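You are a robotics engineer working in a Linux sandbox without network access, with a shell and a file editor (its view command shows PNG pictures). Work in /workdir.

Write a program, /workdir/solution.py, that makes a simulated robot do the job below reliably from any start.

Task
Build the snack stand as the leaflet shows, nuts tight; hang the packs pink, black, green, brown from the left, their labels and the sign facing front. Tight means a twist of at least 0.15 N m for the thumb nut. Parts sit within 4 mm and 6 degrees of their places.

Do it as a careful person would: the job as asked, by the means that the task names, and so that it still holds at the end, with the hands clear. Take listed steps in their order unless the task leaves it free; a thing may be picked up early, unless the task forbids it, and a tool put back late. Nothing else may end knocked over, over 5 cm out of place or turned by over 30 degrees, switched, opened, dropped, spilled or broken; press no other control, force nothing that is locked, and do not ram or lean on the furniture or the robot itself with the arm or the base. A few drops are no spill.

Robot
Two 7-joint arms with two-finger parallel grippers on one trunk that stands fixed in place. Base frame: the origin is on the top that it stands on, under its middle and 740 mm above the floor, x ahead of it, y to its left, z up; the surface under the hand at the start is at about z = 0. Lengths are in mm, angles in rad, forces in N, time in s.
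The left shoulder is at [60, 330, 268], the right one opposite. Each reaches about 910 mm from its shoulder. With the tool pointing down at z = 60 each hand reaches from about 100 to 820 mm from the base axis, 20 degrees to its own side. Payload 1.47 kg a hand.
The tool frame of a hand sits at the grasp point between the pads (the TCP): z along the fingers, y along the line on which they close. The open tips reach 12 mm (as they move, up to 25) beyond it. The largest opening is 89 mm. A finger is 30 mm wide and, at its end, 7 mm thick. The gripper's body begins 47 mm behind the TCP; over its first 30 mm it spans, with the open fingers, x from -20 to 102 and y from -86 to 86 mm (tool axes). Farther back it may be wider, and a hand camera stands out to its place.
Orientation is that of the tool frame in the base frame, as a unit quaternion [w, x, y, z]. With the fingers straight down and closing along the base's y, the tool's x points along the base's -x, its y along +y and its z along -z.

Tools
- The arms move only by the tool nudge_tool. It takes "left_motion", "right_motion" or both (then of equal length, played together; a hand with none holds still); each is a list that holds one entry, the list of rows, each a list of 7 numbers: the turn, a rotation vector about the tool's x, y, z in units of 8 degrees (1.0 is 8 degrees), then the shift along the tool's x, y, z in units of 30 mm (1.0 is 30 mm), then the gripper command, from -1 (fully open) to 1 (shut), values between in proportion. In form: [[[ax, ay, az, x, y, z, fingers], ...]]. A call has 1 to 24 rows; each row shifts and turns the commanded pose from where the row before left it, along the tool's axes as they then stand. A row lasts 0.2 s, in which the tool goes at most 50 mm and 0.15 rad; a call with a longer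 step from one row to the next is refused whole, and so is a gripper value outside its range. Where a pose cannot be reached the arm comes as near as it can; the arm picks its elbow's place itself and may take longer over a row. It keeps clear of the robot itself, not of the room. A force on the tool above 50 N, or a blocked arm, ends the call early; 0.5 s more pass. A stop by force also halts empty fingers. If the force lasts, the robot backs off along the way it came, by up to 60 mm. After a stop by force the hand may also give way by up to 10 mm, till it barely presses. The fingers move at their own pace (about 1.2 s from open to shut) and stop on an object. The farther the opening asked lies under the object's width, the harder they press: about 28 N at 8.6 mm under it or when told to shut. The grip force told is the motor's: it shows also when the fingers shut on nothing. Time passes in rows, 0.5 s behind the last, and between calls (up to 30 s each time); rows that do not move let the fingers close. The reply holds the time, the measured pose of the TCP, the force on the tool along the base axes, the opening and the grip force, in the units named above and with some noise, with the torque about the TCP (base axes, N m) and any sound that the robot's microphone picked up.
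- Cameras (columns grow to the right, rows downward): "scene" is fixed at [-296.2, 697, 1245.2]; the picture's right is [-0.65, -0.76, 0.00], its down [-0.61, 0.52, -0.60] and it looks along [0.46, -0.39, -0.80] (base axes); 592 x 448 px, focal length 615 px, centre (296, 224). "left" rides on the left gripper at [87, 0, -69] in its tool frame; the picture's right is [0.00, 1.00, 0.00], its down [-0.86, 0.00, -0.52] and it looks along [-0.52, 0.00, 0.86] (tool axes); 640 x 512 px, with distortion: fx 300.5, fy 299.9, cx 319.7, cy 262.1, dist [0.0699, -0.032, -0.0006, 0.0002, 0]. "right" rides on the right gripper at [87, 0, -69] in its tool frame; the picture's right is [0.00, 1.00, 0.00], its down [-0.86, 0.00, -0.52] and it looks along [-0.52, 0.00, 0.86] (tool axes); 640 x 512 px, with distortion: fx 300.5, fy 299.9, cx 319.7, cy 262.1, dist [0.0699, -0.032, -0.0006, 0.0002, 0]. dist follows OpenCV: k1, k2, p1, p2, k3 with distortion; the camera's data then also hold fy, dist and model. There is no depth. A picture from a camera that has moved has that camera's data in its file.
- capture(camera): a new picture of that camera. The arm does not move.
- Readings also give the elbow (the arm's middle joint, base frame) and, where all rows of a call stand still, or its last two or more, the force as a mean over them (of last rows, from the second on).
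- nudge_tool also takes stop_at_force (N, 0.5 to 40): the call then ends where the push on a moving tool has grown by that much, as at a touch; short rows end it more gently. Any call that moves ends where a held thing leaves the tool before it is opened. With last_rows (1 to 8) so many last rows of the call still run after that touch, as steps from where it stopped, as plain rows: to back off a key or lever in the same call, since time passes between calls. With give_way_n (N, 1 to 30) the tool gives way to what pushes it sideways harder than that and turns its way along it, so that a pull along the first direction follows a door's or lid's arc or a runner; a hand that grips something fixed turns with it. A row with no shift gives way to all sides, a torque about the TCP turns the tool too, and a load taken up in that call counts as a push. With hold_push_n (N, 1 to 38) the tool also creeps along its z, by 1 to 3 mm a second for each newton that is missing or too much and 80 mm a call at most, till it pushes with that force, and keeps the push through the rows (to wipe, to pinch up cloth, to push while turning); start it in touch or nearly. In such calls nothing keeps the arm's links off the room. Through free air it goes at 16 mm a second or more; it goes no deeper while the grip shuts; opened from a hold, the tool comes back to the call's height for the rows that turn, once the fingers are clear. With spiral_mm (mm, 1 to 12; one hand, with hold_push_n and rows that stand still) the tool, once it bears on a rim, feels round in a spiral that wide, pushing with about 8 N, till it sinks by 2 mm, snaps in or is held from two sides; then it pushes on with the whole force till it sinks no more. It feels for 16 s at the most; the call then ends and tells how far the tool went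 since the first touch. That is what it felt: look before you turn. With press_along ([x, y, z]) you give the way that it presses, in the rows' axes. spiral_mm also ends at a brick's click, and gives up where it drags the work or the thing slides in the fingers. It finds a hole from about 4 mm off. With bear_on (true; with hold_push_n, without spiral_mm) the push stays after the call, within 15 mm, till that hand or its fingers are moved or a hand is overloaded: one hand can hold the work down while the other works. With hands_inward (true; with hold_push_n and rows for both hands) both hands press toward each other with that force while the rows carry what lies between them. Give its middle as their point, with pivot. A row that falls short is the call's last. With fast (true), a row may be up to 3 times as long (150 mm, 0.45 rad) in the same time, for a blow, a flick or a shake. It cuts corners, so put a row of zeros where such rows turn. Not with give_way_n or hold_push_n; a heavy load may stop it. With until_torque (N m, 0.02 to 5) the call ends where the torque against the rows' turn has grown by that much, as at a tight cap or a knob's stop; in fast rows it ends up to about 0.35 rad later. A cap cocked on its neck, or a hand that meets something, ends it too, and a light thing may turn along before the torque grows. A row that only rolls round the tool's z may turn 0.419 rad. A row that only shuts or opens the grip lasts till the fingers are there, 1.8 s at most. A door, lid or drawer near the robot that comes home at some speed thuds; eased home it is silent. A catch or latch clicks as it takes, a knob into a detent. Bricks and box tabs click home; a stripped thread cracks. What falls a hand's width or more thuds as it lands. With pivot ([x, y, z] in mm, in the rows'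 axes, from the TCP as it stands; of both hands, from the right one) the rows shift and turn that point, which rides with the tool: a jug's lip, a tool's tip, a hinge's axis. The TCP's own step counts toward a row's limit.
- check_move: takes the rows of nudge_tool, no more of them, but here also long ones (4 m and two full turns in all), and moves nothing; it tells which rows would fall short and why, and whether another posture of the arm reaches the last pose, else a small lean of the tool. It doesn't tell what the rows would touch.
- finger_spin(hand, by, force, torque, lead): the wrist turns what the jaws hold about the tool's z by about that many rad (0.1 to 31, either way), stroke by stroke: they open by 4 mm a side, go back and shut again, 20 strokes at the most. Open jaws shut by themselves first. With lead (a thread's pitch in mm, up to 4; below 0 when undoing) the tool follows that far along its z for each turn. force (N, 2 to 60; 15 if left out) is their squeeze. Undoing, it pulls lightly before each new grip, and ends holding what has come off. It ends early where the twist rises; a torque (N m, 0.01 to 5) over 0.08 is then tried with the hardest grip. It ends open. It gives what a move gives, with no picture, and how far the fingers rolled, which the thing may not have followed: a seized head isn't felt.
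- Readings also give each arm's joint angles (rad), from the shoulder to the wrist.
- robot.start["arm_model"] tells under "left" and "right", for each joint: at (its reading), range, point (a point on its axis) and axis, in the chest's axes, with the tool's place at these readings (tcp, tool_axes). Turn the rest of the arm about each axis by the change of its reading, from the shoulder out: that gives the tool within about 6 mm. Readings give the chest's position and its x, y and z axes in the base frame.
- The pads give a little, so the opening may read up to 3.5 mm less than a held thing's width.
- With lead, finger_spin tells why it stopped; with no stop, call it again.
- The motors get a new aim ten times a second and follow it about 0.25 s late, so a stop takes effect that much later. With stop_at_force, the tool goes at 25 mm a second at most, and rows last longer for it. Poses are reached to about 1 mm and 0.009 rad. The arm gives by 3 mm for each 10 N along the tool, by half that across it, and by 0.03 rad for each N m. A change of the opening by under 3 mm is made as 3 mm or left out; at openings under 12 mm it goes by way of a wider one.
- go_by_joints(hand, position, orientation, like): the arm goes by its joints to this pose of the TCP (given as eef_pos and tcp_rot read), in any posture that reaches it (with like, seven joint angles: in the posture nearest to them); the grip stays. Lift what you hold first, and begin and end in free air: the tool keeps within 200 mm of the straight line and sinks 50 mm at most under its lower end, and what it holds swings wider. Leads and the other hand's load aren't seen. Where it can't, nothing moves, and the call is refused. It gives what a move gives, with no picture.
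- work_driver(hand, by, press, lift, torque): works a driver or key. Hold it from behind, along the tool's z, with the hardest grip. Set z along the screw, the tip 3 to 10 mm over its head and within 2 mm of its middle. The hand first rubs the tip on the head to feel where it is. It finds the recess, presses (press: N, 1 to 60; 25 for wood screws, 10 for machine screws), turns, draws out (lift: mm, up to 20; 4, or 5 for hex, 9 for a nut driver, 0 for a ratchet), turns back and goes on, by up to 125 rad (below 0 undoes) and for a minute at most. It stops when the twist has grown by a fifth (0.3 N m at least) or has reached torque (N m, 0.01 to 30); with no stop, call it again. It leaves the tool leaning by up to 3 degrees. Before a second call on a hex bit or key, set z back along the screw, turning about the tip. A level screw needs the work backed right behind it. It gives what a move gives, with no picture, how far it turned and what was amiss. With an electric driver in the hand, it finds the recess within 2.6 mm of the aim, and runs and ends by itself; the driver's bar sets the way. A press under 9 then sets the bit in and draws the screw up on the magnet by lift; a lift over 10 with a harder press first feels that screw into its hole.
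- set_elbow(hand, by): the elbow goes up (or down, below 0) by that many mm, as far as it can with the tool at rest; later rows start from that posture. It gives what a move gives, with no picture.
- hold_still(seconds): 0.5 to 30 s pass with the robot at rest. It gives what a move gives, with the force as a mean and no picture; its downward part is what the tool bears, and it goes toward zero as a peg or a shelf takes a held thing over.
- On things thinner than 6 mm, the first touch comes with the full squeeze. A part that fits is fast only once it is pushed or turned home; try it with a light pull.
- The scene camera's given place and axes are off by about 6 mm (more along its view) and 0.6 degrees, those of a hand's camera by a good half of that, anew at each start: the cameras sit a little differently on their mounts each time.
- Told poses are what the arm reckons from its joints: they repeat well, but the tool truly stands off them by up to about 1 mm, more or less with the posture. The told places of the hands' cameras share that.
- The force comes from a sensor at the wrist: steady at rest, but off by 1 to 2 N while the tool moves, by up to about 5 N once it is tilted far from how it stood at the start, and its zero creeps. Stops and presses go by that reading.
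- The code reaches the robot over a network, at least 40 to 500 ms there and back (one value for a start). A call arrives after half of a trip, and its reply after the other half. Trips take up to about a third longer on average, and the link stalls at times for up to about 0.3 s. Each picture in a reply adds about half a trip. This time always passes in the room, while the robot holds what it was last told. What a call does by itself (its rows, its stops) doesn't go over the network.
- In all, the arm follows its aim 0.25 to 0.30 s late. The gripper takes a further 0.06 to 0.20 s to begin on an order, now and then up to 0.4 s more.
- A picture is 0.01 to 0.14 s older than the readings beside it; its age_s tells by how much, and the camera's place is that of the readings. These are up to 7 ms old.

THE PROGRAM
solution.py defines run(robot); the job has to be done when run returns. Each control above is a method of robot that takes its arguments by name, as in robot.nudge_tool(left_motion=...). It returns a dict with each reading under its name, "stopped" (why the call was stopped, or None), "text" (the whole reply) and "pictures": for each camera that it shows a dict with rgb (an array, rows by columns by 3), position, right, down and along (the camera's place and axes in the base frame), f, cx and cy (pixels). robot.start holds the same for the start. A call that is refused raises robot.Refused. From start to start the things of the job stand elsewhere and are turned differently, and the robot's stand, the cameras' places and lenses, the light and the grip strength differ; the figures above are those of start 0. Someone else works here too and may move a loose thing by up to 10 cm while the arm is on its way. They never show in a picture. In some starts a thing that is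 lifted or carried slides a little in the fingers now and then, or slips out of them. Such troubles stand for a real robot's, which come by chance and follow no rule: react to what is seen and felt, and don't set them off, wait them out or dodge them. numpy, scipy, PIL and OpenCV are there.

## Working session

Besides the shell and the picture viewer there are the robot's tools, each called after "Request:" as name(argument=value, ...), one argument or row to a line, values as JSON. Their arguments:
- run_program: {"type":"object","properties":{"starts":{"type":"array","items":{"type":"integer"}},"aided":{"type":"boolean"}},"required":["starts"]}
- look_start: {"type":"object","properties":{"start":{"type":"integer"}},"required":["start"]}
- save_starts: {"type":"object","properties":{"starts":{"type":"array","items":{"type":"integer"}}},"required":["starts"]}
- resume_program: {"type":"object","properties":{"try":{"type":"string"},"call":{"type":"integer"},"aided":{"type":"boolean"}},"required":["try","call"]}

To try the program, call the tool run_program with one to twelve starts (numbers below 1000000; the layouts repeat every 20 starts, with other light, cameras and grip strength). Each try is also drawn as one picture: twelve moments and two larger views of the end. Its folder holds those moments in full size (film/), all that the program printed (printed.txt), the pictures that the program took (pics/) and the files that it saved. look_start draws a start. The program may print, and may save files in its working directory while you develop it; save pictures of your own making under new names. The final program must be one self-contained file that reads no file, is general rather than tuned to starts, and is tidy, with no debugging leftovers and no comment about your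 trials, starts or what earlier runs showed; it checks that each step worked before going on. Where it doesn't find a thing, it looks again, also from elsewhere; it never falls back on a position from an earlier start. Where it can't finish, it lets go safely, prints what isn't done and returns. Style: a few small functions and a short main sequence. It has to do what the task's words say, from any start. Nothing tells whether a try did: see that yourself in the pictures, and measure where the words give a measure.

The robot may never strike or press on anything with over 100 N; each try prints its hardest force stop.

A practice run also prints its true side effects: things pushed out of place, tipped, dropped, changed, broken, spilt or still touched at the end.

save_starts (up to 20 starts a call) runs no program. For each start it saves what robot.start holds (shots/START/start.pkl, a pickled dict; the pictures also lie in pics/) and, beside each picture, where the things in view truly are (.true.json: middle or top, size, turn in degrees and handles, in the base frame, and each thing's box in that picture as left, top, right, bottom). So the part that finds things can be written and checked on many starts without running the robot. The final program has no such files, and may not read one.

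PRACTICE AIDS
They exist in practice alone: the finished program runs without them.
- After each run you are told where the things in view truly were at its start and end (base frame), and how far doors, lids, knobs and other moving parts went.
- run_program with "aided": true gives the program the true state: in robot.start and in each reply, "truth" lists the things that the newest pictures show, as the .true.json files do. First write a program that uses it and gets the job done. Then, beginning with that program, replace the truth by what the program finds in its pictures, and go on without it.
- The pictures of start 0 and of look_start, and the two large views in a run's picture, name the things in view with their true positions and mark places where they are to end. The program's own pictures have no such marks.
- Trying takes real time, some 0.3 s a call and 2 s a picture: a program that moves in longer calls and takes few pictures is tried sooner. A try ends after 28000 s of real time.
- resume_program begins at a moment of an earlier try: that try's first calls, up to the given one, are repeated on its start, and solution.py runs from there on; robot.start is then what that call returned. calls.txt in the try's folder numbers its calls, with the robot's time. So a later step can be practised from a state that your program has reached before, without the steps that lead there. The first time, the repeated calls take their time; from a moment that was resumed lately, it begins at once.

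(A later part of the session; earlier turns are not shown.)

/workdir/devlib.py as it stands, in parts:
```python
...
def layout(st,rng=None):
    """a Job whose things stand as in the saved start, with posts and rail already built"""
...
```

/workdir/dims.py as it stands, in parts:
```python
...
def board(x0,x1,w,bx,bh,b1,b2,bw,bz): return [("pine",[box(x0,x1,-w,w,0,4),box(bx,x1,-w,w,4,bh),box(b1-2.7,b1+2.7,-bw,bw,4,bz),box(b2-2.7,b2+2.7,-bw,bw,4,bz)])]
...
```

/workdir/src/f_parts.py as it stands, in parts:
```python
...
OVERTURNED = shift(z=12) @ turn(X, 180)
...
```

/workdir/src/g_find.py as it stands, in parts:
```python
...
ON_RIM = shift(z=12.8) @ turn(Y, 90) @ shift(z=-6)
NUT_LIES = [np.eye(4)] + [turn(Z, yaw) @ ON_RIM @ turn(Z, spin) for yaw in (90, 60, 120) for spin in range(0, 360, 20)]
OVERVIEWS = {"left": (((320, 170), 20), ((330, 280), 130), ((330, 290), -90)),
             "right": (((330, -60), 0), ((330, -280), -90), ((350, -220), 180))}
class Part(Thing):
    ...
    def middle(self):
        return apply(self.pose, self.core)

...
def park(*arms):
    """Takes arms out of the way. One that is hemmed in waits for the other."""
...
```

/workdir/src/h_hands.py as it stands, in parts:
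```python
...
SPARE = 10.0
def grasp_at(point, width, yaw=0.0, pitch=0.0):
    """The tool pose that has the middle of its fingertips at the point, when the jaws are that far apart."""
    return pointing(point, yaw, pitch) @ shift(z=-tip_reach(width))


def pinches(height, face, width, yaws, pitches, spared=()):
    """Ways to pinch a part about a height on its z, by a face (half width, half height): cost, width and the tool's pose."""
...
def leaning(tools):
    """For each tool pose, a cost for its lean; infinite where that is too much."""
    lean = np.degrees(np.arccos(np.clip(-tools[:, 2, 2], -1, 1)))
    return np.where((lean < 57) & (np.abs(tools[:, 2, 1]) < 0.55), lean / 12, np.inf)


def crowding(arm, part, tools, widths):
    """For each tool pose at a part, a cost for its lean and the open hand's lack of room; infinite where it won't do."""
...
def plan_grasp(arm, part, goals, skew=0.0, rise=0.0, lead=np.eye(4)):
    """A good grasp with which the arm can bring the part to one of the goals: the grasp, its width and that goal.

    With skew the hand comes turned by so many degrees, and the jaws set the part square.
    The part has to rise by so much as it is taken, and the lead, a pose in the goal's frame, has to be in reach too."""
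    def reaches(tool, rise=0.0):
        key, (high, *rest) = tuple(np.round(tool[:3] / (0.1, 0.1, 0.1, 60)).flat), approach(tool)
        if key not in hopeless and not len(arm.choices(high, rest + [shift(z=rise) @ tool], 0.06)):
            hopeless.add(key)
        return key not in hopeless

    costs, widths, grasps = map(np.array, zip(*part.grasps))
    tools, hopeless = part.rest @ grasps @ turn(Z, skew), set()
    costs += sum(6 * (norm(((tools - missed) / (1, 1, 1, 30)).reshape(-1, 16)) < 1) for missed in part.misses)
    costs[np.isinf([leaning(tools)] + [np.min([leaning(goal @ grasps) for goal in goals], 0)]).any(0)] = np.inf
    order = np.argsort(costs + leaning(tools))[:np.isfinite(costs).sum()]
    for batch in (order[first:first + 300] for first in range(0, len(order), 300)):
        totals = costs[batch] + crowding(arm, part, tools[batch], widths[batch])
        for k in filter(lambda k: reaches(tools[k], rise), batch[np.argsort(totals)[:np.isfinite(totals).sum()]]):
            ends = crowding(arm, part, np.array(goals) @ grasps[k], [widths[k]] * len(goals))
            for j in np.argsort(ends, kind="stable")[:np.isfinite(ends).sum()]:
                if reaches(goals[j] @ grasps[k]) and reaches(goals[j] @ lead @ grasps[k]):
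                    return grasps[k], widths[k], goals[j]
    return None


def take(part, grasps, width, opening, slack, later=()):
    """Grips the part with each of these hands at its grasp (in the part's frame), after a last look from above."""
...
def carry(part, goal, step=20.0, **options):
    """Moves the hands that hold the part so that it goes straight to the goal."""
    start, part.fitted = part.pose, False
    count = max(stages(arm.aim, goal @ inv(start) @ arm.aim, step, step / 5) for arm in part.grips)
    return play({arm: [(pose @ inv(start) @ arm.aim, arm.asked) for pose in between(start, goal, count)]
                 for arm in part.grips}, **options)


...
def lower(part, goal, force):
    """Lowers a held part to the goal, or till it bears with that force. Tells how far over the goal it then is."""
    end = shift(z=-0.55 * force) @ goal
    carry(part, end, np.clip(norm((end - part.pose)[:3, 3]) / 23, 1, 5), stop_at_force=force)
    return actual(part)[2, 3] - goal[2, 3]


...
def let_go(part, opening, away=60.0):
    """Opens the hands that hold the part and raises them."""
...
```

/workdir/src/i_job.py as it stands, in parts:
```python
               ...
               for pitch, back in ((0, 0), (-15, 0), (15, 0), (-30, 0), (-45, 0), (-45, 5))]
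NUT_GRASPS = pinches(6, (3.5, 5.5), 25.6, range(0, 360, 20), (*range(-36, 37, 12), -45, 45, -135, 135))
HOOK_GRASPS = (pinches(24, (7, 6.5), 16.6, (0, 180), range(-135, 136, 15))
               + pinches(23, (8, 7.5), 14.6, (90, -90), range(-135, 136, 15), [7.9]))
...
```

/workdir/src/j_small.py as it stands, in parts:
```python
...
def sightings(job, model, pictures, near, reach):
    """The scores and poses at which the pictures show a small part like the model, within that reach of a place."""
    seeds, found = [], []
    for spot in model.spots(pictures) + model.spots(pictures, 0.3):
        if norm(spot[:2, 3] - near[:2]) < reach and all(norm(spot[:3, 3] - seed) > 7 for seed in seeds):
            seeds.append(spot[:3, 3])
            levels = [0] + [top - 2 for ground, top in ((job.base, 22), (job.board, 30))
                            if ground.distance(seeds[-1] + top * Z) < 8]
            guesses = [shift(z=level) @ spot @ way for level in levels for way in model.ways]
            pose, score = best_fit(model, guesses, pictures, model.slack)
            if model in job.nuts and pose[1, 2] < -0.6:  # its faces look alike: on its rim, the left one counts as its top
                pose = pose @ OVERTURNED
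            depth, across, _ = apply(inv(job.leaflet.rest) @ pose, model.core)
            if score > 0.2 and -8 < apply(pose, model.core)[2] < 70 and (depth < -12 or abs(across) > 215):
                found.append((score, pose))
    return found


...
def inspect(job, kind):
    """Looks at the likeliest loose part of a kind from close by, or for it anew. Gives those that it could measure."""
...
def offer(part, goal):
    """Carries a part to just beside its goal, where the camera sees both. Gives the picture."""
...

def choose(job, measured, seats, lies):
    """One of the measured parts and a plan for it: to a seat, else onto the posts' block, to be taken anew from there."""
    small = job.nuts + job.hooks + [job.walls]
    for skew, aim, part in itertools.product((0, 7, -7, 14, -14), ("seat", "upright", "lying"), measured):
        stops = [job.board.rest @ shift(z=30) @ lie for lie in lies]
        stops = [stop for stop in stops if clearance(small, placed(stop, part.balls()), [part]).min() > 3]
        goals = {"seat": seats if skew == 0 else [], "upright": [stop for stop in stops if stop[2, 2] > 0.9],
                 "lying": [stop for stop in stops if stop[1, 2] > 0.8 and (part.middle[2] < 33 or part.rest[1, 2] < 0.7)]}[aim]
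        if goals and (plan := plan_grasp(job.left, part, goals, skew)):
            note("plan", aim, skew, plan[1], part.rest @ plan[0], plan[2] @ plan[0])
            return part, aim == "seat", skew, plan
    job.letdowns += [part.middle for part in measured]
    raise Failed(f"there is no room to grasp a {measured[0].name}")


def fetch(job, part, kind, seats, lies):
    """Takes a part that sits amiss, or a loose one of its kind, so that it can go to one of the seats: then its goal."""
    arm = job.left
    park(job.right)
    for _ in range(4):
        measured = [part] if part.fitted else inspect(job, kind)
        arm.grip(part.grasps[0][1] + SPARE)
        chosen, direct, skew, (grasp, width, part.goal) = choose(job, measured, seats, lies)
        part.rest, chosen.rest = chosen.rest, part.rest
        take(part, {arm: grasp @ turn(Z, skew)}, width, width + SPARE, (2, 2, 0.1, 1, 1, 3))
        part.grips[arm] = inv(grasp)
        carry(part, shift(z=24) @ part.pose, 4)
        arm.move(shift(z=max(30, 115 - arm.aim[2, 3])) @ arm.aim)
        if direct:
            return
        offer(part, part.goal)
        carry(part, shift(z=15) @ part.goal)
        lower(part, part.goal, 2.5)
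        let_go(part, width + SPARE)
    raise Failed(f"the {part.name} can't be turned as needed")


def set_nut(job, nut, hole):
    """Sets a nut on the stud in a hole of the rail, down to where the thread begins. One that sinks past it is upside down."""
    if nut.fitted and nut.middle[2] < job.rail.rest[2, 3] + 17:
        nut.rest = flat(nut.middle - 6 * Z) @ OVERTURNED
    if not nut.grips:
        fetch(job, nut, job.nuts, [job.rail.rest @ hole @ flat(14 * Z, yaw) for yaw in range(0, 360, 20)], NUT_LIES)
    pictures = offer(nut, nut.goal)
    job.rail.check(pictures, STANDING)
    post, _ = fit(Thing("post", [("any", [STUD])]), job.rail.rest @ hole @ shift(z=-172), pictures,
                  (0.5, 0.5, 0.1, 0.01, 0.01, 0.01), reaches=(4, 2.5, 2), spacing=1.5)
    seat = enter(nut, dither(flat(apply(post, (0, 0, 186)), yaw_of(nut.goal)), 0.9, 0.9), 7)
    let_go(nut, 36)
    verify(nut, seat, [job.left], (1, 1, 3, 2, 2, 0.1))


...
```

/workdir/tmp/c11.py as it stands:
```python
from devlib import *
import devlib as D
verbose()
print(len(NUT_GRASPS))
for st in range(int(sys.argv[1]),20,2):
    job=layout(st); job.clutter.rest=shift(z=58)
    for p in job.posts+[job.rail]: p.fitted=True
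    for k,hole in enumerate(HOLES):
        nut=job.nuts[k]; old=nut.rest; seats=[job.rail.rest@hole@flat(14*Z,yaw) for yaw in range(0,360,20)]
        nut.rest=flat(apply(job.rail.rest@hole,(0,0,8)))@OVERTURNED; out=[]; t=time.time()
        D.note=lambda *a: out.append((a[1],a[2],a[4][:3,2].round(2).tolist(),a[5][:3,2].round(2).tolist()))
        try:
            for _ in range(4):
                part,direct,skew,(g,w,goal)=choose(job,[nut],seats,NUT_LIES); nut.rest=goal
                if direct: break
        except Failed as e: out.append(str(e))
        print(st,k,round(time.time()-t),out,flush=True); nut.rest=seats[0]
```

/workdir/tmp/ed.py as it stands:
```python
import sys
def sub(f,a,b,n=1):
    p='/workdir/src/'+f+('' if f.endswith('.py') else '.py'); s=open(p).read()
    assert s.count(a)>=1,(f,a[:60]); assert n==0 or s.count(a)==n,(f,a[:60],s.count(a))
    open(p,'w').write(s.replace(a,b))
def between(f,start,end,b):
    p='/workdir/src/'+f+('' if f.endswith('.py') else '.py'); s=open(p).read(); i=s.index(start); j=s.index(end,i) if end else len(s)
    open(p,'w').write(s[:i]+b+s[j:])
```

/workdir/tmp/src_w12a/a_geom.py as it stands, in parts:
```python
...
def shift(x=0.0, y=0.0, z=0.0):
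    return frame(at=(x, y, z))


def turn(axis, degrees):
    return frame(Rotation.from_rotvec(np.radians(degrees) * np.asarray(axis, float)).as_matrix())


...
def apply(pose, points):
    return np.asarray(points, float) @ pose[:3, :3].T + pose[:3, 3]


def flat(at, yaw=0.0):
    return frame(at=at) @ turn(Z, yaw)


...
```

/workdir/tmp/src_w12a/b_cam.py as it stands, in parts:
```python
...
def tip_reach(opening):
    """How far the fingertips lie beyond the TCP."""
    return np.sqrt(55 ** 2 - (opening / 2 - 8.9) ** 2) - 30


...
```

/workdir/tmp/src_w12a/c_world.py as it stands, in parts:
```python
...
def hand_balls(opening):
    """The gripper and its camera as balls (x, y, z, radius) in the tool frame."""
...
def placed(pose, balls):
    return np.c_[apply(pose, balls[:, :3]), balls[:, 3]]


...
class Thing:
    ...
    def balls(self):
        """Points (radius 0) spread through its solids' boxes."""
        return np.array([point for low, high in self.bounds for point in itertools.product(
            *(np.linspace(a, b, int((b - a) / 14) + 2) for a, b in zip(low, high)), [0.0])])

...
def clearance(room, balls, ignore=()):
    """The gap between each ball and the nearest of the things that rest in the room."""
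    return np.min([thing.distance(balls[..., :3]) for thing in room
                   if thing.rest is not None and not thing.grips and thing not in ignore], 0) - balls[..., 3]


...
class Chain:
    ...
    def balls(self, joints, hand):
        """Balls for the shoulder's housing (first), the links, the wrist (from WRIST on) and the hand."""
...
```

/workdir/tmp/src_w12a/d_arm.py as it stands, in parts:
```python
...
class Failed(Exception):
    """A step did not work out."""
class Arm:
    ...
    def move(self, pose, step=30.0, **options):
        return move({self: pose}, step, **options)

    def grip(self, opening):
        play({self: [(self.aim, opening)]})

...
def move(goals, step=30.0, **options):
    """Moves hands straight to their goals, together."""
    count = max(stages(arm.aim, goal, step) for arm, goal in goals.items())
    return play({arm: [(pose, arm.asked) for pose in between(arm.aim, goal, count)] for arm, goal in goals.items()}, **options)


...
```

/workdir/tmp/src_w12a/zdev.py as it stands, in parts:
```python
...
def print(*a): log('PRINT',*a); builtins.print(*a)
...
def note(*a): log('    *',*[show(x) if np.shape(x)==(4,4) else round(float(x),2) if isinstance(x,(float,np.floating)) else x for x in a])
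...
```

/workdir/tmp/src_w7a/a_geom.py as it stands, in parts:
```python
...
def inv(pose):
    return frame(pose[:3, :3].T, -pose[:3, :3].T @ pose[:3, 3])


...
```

```bash
cd /workdir; cat > tmp/e1.py <<'EOF'
from ed import *
sub('j_small','''            if model in job.nuts and pose[1, 2] < -0.6:  # its faces look alike: on its rim, the left one counts as its top
                pose = pose @ OVERTURNED
''','')
sub('g_find','''NUT_LIES = [np.eye(4)] + [turn(Z, yaw) @ ON_RIM @ turn(Z, spin) for yaw in (90, 60, 120) for spin in range(0, 360, 20)]
''','''NUT_LIES = [lie @ turn(Z, spin) for lie in (np.eye(4), OVERTURNED, *(turn(Z, yaw) @ ON_RIM for yaw in (90, 60, 120)))
            for spin in range(0, 360, 20)]
''')
between('j_small','def choose','def set_nut','''def choose(job, measured, seats, lies):
    """One of the measured parts and a plan for it: to a seat, else onto the posts' block, to be taken anew from there."""
    small = job.nuts + job.hooks + [job.walls]
    for skew, aim, part in itertools.product((0, 7, -7, 14, -14), ("seat", "upright", "lying", "as it is"), measured):
        stops = [job.board.rest @ shift(z=30) @ lie for lie in lies]
        stops = [stop for stop in stops if clearance(small, placed(stop, part.balls()), [part]).min() > 3]
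        goals = {"seat": seats if skew == 0 else [], "upright": [stop for stop in stops if stop[2, 2] > 0.9],
                 "lying": [stop for stop in stops if stop[1, 2] > 0.8 and (part.middle[2] < 33 or part.rest[1, 2] < 0.7)],
                 "as it is": [stop for stop in stops if part.fitted and stop[:3, 2] @ part.rest[:3, 2] > 0.9]}[aim]
        if goals and (plan := plan_grasp(job.left, part, goals, skew)):
            note("plan", aim, skew, plan[1], part.rest @ plan[0], plan[2] @ plan[0])
            return part, aim == "seat", skew, plan
    job.letdowns += [part.middle for part in measured]
    raise Failed(f"there is no room to grasp a {measured[0].name}")


def fetch(job, part, kind, seats, lies):
    """Takes a part that sits amiss, or a loose one of its kind, so that it can go to one of the seats: then its goal.

    A nut's faces look alike, so one that was set down on the way keeps the pose that it was given."""
    arm = job.left
    park(job.right)
    for stops in range(4):
        measured = [part] if part.fitted or stops and kind is job.nuts else inspect(job, kind)
        arm.grip(part.grasps[0][1] + SPARE)
        chosen, direct, skew, (grasp, width, part.goal) = choose(job, measured, seats, lies)
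        part.rest, chosen.rest = chosen.rest, part.rest
        take(part, {arm: grasp @ turn(Z, skew)}, width, width + SPARE, (2, 2, 0.1, 1, 1, 3))
        part.grips[arm] = inv(grasp)
        carry(part, shift(z=24) @ part.pose, 4)
        arm.move(shift(z=max(30, 115 - arm.aim[2, 3])) @ arm.aim)
        if direct:
            return
        offer(part, part.goal)
        carry(part, shift(z=15) @ part.goal)
        lower(part, part.goal, 2.5)
        let_go(part, width + SPARE)
    raise Failed(f"the {part.name} can't be turned as needed")


''')
EOF
PYTHONPATH=tmp python tmp/e1.py; sed -i 's/@OVERTURNED; out=\[\]/@OVERTURNED; nut.fitted=True; out=[]/; s/nut.rest=goal$/nut.rest=goal; nut.fitted=False/' tmp/c11.py
(./py tmp/c11.py 0 > tmp/c1a.txt & ./py tmp/c11.py 1 > tmp/c1b.txt; wait); sort -n tmp/c1a.txt tmp/c1b.txt | sed -E 's/\[-?[0-9][^]]*\],? ?//g' | cut -c1-120
```

```text
0 0 1 [('lying', 0, ), ('seat', 0, )]
0 1 12 [('as it is', 0, ), 'there is no room to grasp a thumb nut']
1 0 1 [('lying', 0, ), ('seat', 0, )]
1 1 12 [('as it is', 0, ), 'there is no room to grasp a thumb nut']
2 0 2 [('lying', 0, ), ('seat', 0, )]
2 1 12 [('as it is', 0, ), 'there is no room to grasp a thumb nut']
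3 0 2 [('lying', 0, ), ('seat', 0, )]
3 1 11 [('as it is', 0, ), 'there is no room to grasp a thumb nut']
4 0 1 [('lying', 0, ), ('seat', 0, )]
4 1 13 [('as it is', 0, ), 'there is no room to grasp a thumb nut']
5 0 1 [('lying', 0, ), ('seat', 0, )]
5 1 1 [('lying', 0, ), ('seat', 0, )]
6 0 1 [('lying', 0, ), ('seat', 0, )]
6 1 13 [('as it is', 0, ), 'there is no room to grasp a thumb nut']
7 0 1 [('lying', 0, ), ('seat', 0, )]
7 1 12 [('as it is', 0, ), 'there is no room to grasp a thumb nut']
8 0 2 [('lying', 0, ), ('seat', 0, )]
8 1 11 [('as it is', 0, ), 'there is no room to grasp a thumb nut']
9 0 2 [('lying', 0, ), ('seat', 0, )]
9 1 11 [('as it is', 0, ), 'there is no room to grasp a thumb nut']
10 0 1 [('lying', 0, ), ('seat', 0, )]
10 1 12 [('as it is', 0, ), 'there is no room to grasp a thumb nut']
11 0 1 [('lying', 0, ), ('seat', 0, )]
11 1 11 [('as it is', 0, ), 'there is no room to grasp a thumb nut']
12 0 2 [('lying', 0, ), ('seat', 0, )]
12 1 1 [('lying', 0, ), ('seat', 0, )]
13 0 2 [('lying', 0, ), ('seat', 0, )]
13 1 13 [('as it is', 0, ), 'there is no room to grasp a thumb nut']
14 0 11 [('as it is', 0, ), 'there is no room to grasp a thumb nut']
14 1 2 [('lying', 0, ), ('seat', 0, )]
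15 0 2 [('lying', 0, ), ('seat', 0, )]
15 1 1 [('lying', 0, ), ('seat', 0, )]
16 0 2 [('lying', 0, ), ('seat', 0, )]
16 1 10 [('as it is', 0, ), 'there is no room to grasp a thumb nut']
17 0 1 [('lying', 0, ), ('seat', 0, )]
17 1 12 [('as it is', 0, ), 'there is no room to grasp a thumb nut']
18 0 1 [('lying', 0, ), ('seat', 0, )]
18 1 13 [('as it is', 0, ), 'there is no room to grasp a thumb nut']
19 0 2 [('lying', 0, ), ('seat', 0, )]
19 1 1 [('lying', 0, ), ('seat', 0, )]
14364
14364
```

```bash
cd /workdir; cat > tmp/c12.py <<'EOF'
from devlib import *
import devlib as D
job=layout(0); job.clutter.rest=shift(z=58)
for p in job.posts+[job.rail]: p.fitted=True
nut=job.nuts[0]; arm=job.left
nut.rest=job.board.rest@shift(z=30)@OVERTURNED
costs,widths,grasps=map(np.array,zip(*nut.grasps)); tools=nut.rest@grasps
ok=np.isfinite(leaning(tools)); print(ok.sum())
c=crowding(arm,nut,tools[ok],widths[ok]); print(np.isfinite(c).sum())
others=[t for t in arm.room if t is not nut and t.name!='clutter']
for cost,w,g in NUT_GRASPS:
    T=nut.rest@g
    if np.isfinite(leaning(T[None]))[0] and abs(T[1,2])>.7:
        B=placed(T,hand_balls(w+SPARE)); gp=clearance(others,B[None])[0]; k=gp.argmin()
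        print(round(cost,2),T[:3,2],apply(inv(T),nut.middle),gp.min().round(1),hand_balls(w+SPARE)[k])
EOF
./py tmp/c12.py | head -40
```

```text
2556
139
4.72 [ 0.09 -0.7  -0.71] [12.    0.   24.86] -7.7 [-15.   -18.8   17.28   1.  ]
4.72 [-0.09  0.7  -0.71] [12.    0.   24.86] -7.7 [-15.   -18.8   17.28   1.  ]
3.58 [ 0.09 -0.7  -0.71] [12.    0.   23.36] -7.5 [-15.   -18.8   17.28   1.  ]
3.58 [-0.09  0.7  -0.71] [12.    0.   23.36] -7.5 [-15.   -18.8   17.28   1.  ]
3.0 [ 0.09 -0.7  -0.71] [12.    0.   21.86] -7.4 [-15.   -18.8   17.28   1.  ]
3.0 [-0.09  0.7  -0.71] [12.    0.   21.86] -7.4 [-15.   -18.8   17.28   1.  ]
2.73 [ 0.09 -0.7  -0.71] [12.    0.   20.36] -7.2 [-15.   -18.8   17.28   1.  ]
2.73 [-0.09  0.7  -0.71] [12.    0.   20.36] -7.2 [-15.   -18.8   17.28   1.  ]
2.6 [ 0.09 -0.7  -0.71] [12.    0.   18.86] -7.9 [-15.   -18.8   10.28   1.  ]
2.6 [-0.09  0.7  -0.71] [12.    0.   18.86] -7.9 [-15.   -18.8   10.28   1.  ]
2.57 [ 0.09 -0.7  -0.71] [12.    0.   17.36] -7.7 [-15.   -18.8   10.28   1.  ]
2.57 [-0.09  0.7  -0.71] [12.    0.   17.36] -7.7 [-15.   -18.8   10.28   1.  ]
2.57 [ 0.09 -0.7  -0.71] [12.    0.   15.86] -7.5 [-15.   -18.8   10.28   1.  ]
2.57 [-0.09  0.7  -0.71] [12.   -0.   15.86] -7.5 [-15.   -18.8   10.28   1.  ]
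4.14 [ 0.09 -0.7  -0.71] [ 9.    0.   26.36] -6.8 [-15.   -18.8   23.28   1.  ]
4.14 [-0.09  0.7  -0.71] [ 9.    0.   26.36] -6.8 [-15.   -18.8   23.28   1.  ]
3.15 [ 0.09 -0.7  -0.71] [ 9.    0.   24.86] -6.6 [-15.   -18.8   23.28   1.  ]
3.15 [-0.09  0.7  -0.71] [ 9.    0.   24.86] -6.6 [-15.   -18.8   23.28   1.  ]
2.52 [ 0.09 -0.7  -0.71] [ 9.    0.   23.36] -7.2 [-15.   -18.8   17.28   1.  ]
2.52 [-0.09  0.7  -0.71] [ 9.    0.   23.36] -7.2 [-15.   -18.8   17.28   1.  ]
2.19 [ 0.09 -0.7  -0.71] [ 9.    0.   21.86] -7.0 [-15.   -18.8   17.28   1.  ]
2.19 [-0.09  0.7  -0.71] [ 9.    0.   21.86] -7.0 [-15.   -18.8   17.28   1.  ]
2.04 [ 0.09 -0.7  -0.71] [ 9.    0.   20.36] -6.8 [-15.   -18.8   17.28   1.  ]
2.04 [-0.09  0.7  -0.71] [ 9.    0.   20.36] -6.8 [-15.   -18.8   17.28   1.  ]
1.97 [ 0.09 -0.7  -0.71] [ 9.    0.   18.86] -6.6 [-15.   -18.8   17.28   1.  ]
1.97 [-0.09  0.7  -0.71] [ 9.    0.   18.86] -6.6 [-15.   -18.8   17.28   1.  ]
1.95 [ 0.09 -0.7  -0.71] [ 9.    0.   17.36] -7.0 [-15.   -18.8   10.28   1.  ]
1.95 [-0.09  0.7  -0.71] [ 9.    0.   17.36] -7.0 [-15.   -18.8   10.28   1.  ]
1.95 [ 0.09 -0.7  -0.71] [ 9.    0.   15.86] -7.1 [-15.   -18.8   10.28   1.  ]
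1.95 [-0.09  0.7  -0.71] [ 9.    0.   15.86] -7.1 [-15.   -18.8   10.28   1.  ]
3.6 [ 0.09 -0.7  -0.71] [ 6.    0.   26.36] -6.4 [-15.   -18.8   23.28   1.  ]
3.6 [-0.09  0.7  -0.71] [ 6.    0.   26.36] -6.4 [-15.   -18.8   23.28   1.  ]
2.62 [ 0.09 -0.7  -0.71] [ 6.    0.   24.86] -6.3 [-15.   -18.8   23.28   1.  ]
2.62 [-0.09  0.7  -0.71] [ 6.    0.   24.86] -6.3 [-15.   -18.8   23.28   1.  ]
2.1 [ 0.09 -0.7  -0.71] [ 6.    0.   23.36] -6.1 [-15.   -18.8   23.28   1.  ]
2.1 [-0.09  0.7  -0.71] [ 6.    0.   23.36] -6.1 [-15.   -18.8   23.28   1.  ]
1.81 [ 0.09 -0.7  -0.71] [ 6.    0.   21.86] -6.6 [-15.   -18.8   17.28   1.  ]
1.81 [-0.09  0.7  -0.71] [ 6.    0.   21.86] -6.6 [-15.   -18.8   17.28   1.  ]Traceback (most recent call last):
  File "/workdir/tmp/c12.py", line 15, in <module>
    print(round(cost,2),T[:3,2],apply(inv(T),nut.middle),gp.min().round(1),hand_balls(w+SPARE)[k])
    ~~~~~^^^^^^^^^^^^^^^^^^^^^^^^^^^^^^^^^^^^^^^^^^^^^^^^^^^^^^^^^^^^^^^^^^^^^^^^^^^^^^^^^^^^^^^^^
BrokenPipeError: [Errno 32] Broken pipe
```

```bash
cd /workdir; sed -n 110,140p src/c_world.py; cat >> tmp/c12.py <<'EOF'
        print([(t.name,t.middle.round() if hasattr(t,'core') else 0,clearance([t],B[None]).min().round(1)) for t in others if t.rest is not None and clearance([t],B[None]).min()<3],nut.middle); break
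EOF
./py tmp/c12.py | head -40
```

```text
    def pose(self):
        return next((arm.aim @ grip for arm, grip in self.grips.items()), self.rest)

    def balls(self):
        """Points (radius 0) spread through its solids' boxes."""
        return np.array([point for low, high in self.bounds for point in itertools.product(
            *(np.linspace(a, b, int((b - a) / 14) + 2) for a, b in zip(low, high)), [0.0])])

    def distance(self, points, reach=110.0):
        """How far the points lie from its solids' boxes, up to the reach."""
        local = (self.pose[:3, :3].T @ (points.reshape(-1, 3) - self.pose[:3, 3]).T).astype(np.float32)
        low, high = self.bounds.astype(np.float32).transpose(1, 2, 0)[..., None]
        near = ((local > low.min(1) - reach) & (local < high.max(1) + reach)).all(0)
        local, gaps = np.compress(near, local, 1)[:, None], np.full(len(near), reach)
        outside = np.maximum(low - local, local - high)
        gaps[near] = (np.sqrt((np.maximum(outside, 0) ** 2).sum(0)) + np.minimum(outside.max(0), 0)).min(0)
        return gaps.reshape(points.shape[:-1])


def clearance(room, balls, ignore=()):
    """The gap between each ball and the nearest of the things that rest in the room."""
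    return np.min([thing.distance(balls[..., :3]) for thing in room
                   if thing.rest is not None and not thing.grips and thing not in ignore], 0) - balls[..., 3]


def apart(sets, balls):
    """The least gap between each of some sets of balls and the other balls."""
    gaps = (cdist(sets[..., :3].reshape(-1, 3), balls[:, :3]) - balls[:, 3]).min(1)
    return (gaps.reshape(len(sets), -1) - sets[..., 3]).min(1)


2556
139
4.72 [ 0.09 -0.7  -0.71] [12.    0.   24.86] -7.7 [-15.   -18.8   17.28   1.  ]
[('parts board', array([303., 344.,  15.]), np.float64(-7.7))] [415.5 338.   36. ]
```

```bash
cd /workdir; cat > tmp/e1.py <<'EOF'
from ed import *
sub('g_find','''NUT_LIES = [lie @ turn(Z, spin) for lie in (np.eye(4), OVERTURNED, *(turn(Z, yaw) @ ON_RIM for yaw in (90, 60, 120)))
            for spin in range(0, 360, 20)]
''','''NUT_LIES = [lie @ turn(Z, spin) for lie in (np.eye(4), OVERTURNED, flat(-58 * Y, 90) @ ON_RIM) for spin in range(0, 360, 20)]
''')
sub('i_job','''NUT_GRASPS = pinches(6, (3.5, 5.5), 25.6, range(0, 360, 20), (*range(-36, 37, 12), -45, 45, -135, 135))
''','''NUT_GRASPS = pinches(6, (3.5, 5.5), 25.6, range(0, 360, 20), range(-36, 37, 12)) + [
    (4.0, 25.6, grasp_at(6 * Z, 25.6, yaw, pitch * side) @ shift(aside * side, 0, depth))  # to its rim, and from there
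    for yaw in range(0, 360, 20) for side in (1, -1) for pitch, aside, depth in ((135, SGN * 12, 1.5), (45, 0, -0.7))]
'''.replace('SGN * ','-'))
sub('h_hands','''    costs[np.isinf([leaning(tools)] + [np.min([leaning(goal @ grasps) for goal in goals], 0)]).any(0)] = np.inf
    order = np.argsort(costs + leaning(tools))[:np.isfinite(costs).sum()]
''','''    usable = np.isfinite(leaning(tools) + np.min([leaning(goal @ grasps) for goal in goals], 0))
    order = np.flatnonzero(usable)[np.argsort((costs + leaning(tools))[usable])]
''')
EOF
PYTHONPATH=tmp python tmp/e1.py; cat > tmp/c12.py <<'EOF'
from devlib import *
for c,w,g in NUT_GRASPS[-4:]:
    tips=apply(g,[(x,0,tip_reach(25.6)) for x in (-16,16)]); print(g[:3,2],tips.round(1).tolist())
EOF
./py tmp/c12.py
```

```text
[-0.66  0.24  0.71] [[-19.6, 7.1, -12.7], [1.7, -0.6, 9.9]]
[-0.66  0.24 -0.71] [[11.1, -4.0, -4.8], [-10.2, 3.7, 17.8]]
[ 0.66 -0.24  0.71] [[-1.7, 0.6, 9.9], [19.6, -7.1, -12.7]]
[ 0.66 -0.24 -0.71] [[10.2, -3.7, 17.8], [-11.1, 4.0, -4.8]]
```

```bash
cd /workdir && ls && wc -l src/*.py && cat tmp/c11.py
```

```text
ba.py
build.py
devlib.py
dims.py
dry.py
dryall
exp.py
expbase.py
fingerfit.py
lg
pics
py
runs
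shots
solution.py
src
start0
tmp
tri.py
v.py
   74 src/a_geom.py
  159 src/b_cam.py
  225 src/c_world.py
  231 src/d_arm.py
   63 src/dev0.py
  119 src/e_fit.py
   36 src/f_parts.py
   96 src/g_find.py
  213 src/h_hands.py
  204 src/i_job.py
  237 src/j_small.py
   92 src/k_main.py
   24 src/kin0.py
   79 src/zdev.py
 1852 total
from devlib import *
import devlib as D
verbose()
print(len(NUT_GRASPS))
for st in range(int(sys.argv[1]),20,2):
    job=layout(st); job.clutter.rest=shift(z=58)
    for p in job.posts+[job.rail]: p.fitted=True
    for k,hole in enumerate(HOLES):
        nut=job.nuts[k]; old=nut.rest; seats=[job.rail.rest@hole@flat(14*Z,yaw) for yaw in range(0,360,20)]
        nut.rest=flat(apply(job.rail.rest@hole,(0,0,8)))@OVERTURNED; nut.fitted=True; out=[]; t=time.time()
        D.note=lambda *a: out.append((a[1],a[2],a[4][:3,2].round(2).tolist(),a[5][:3,2].round(2).tolist()))
        try:
            for _ in range(4):
                part,direct,skew,(g,w,goal)=choose(job,[nut],seats,NUT_LIES); nut.rest=goal; nut.fitted=False
                if direct: break
        except Failed as e: out.append(str(e))
        print(st,k,round(time.time()-t),out,flush=True); nut.rest=seats[0]
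```

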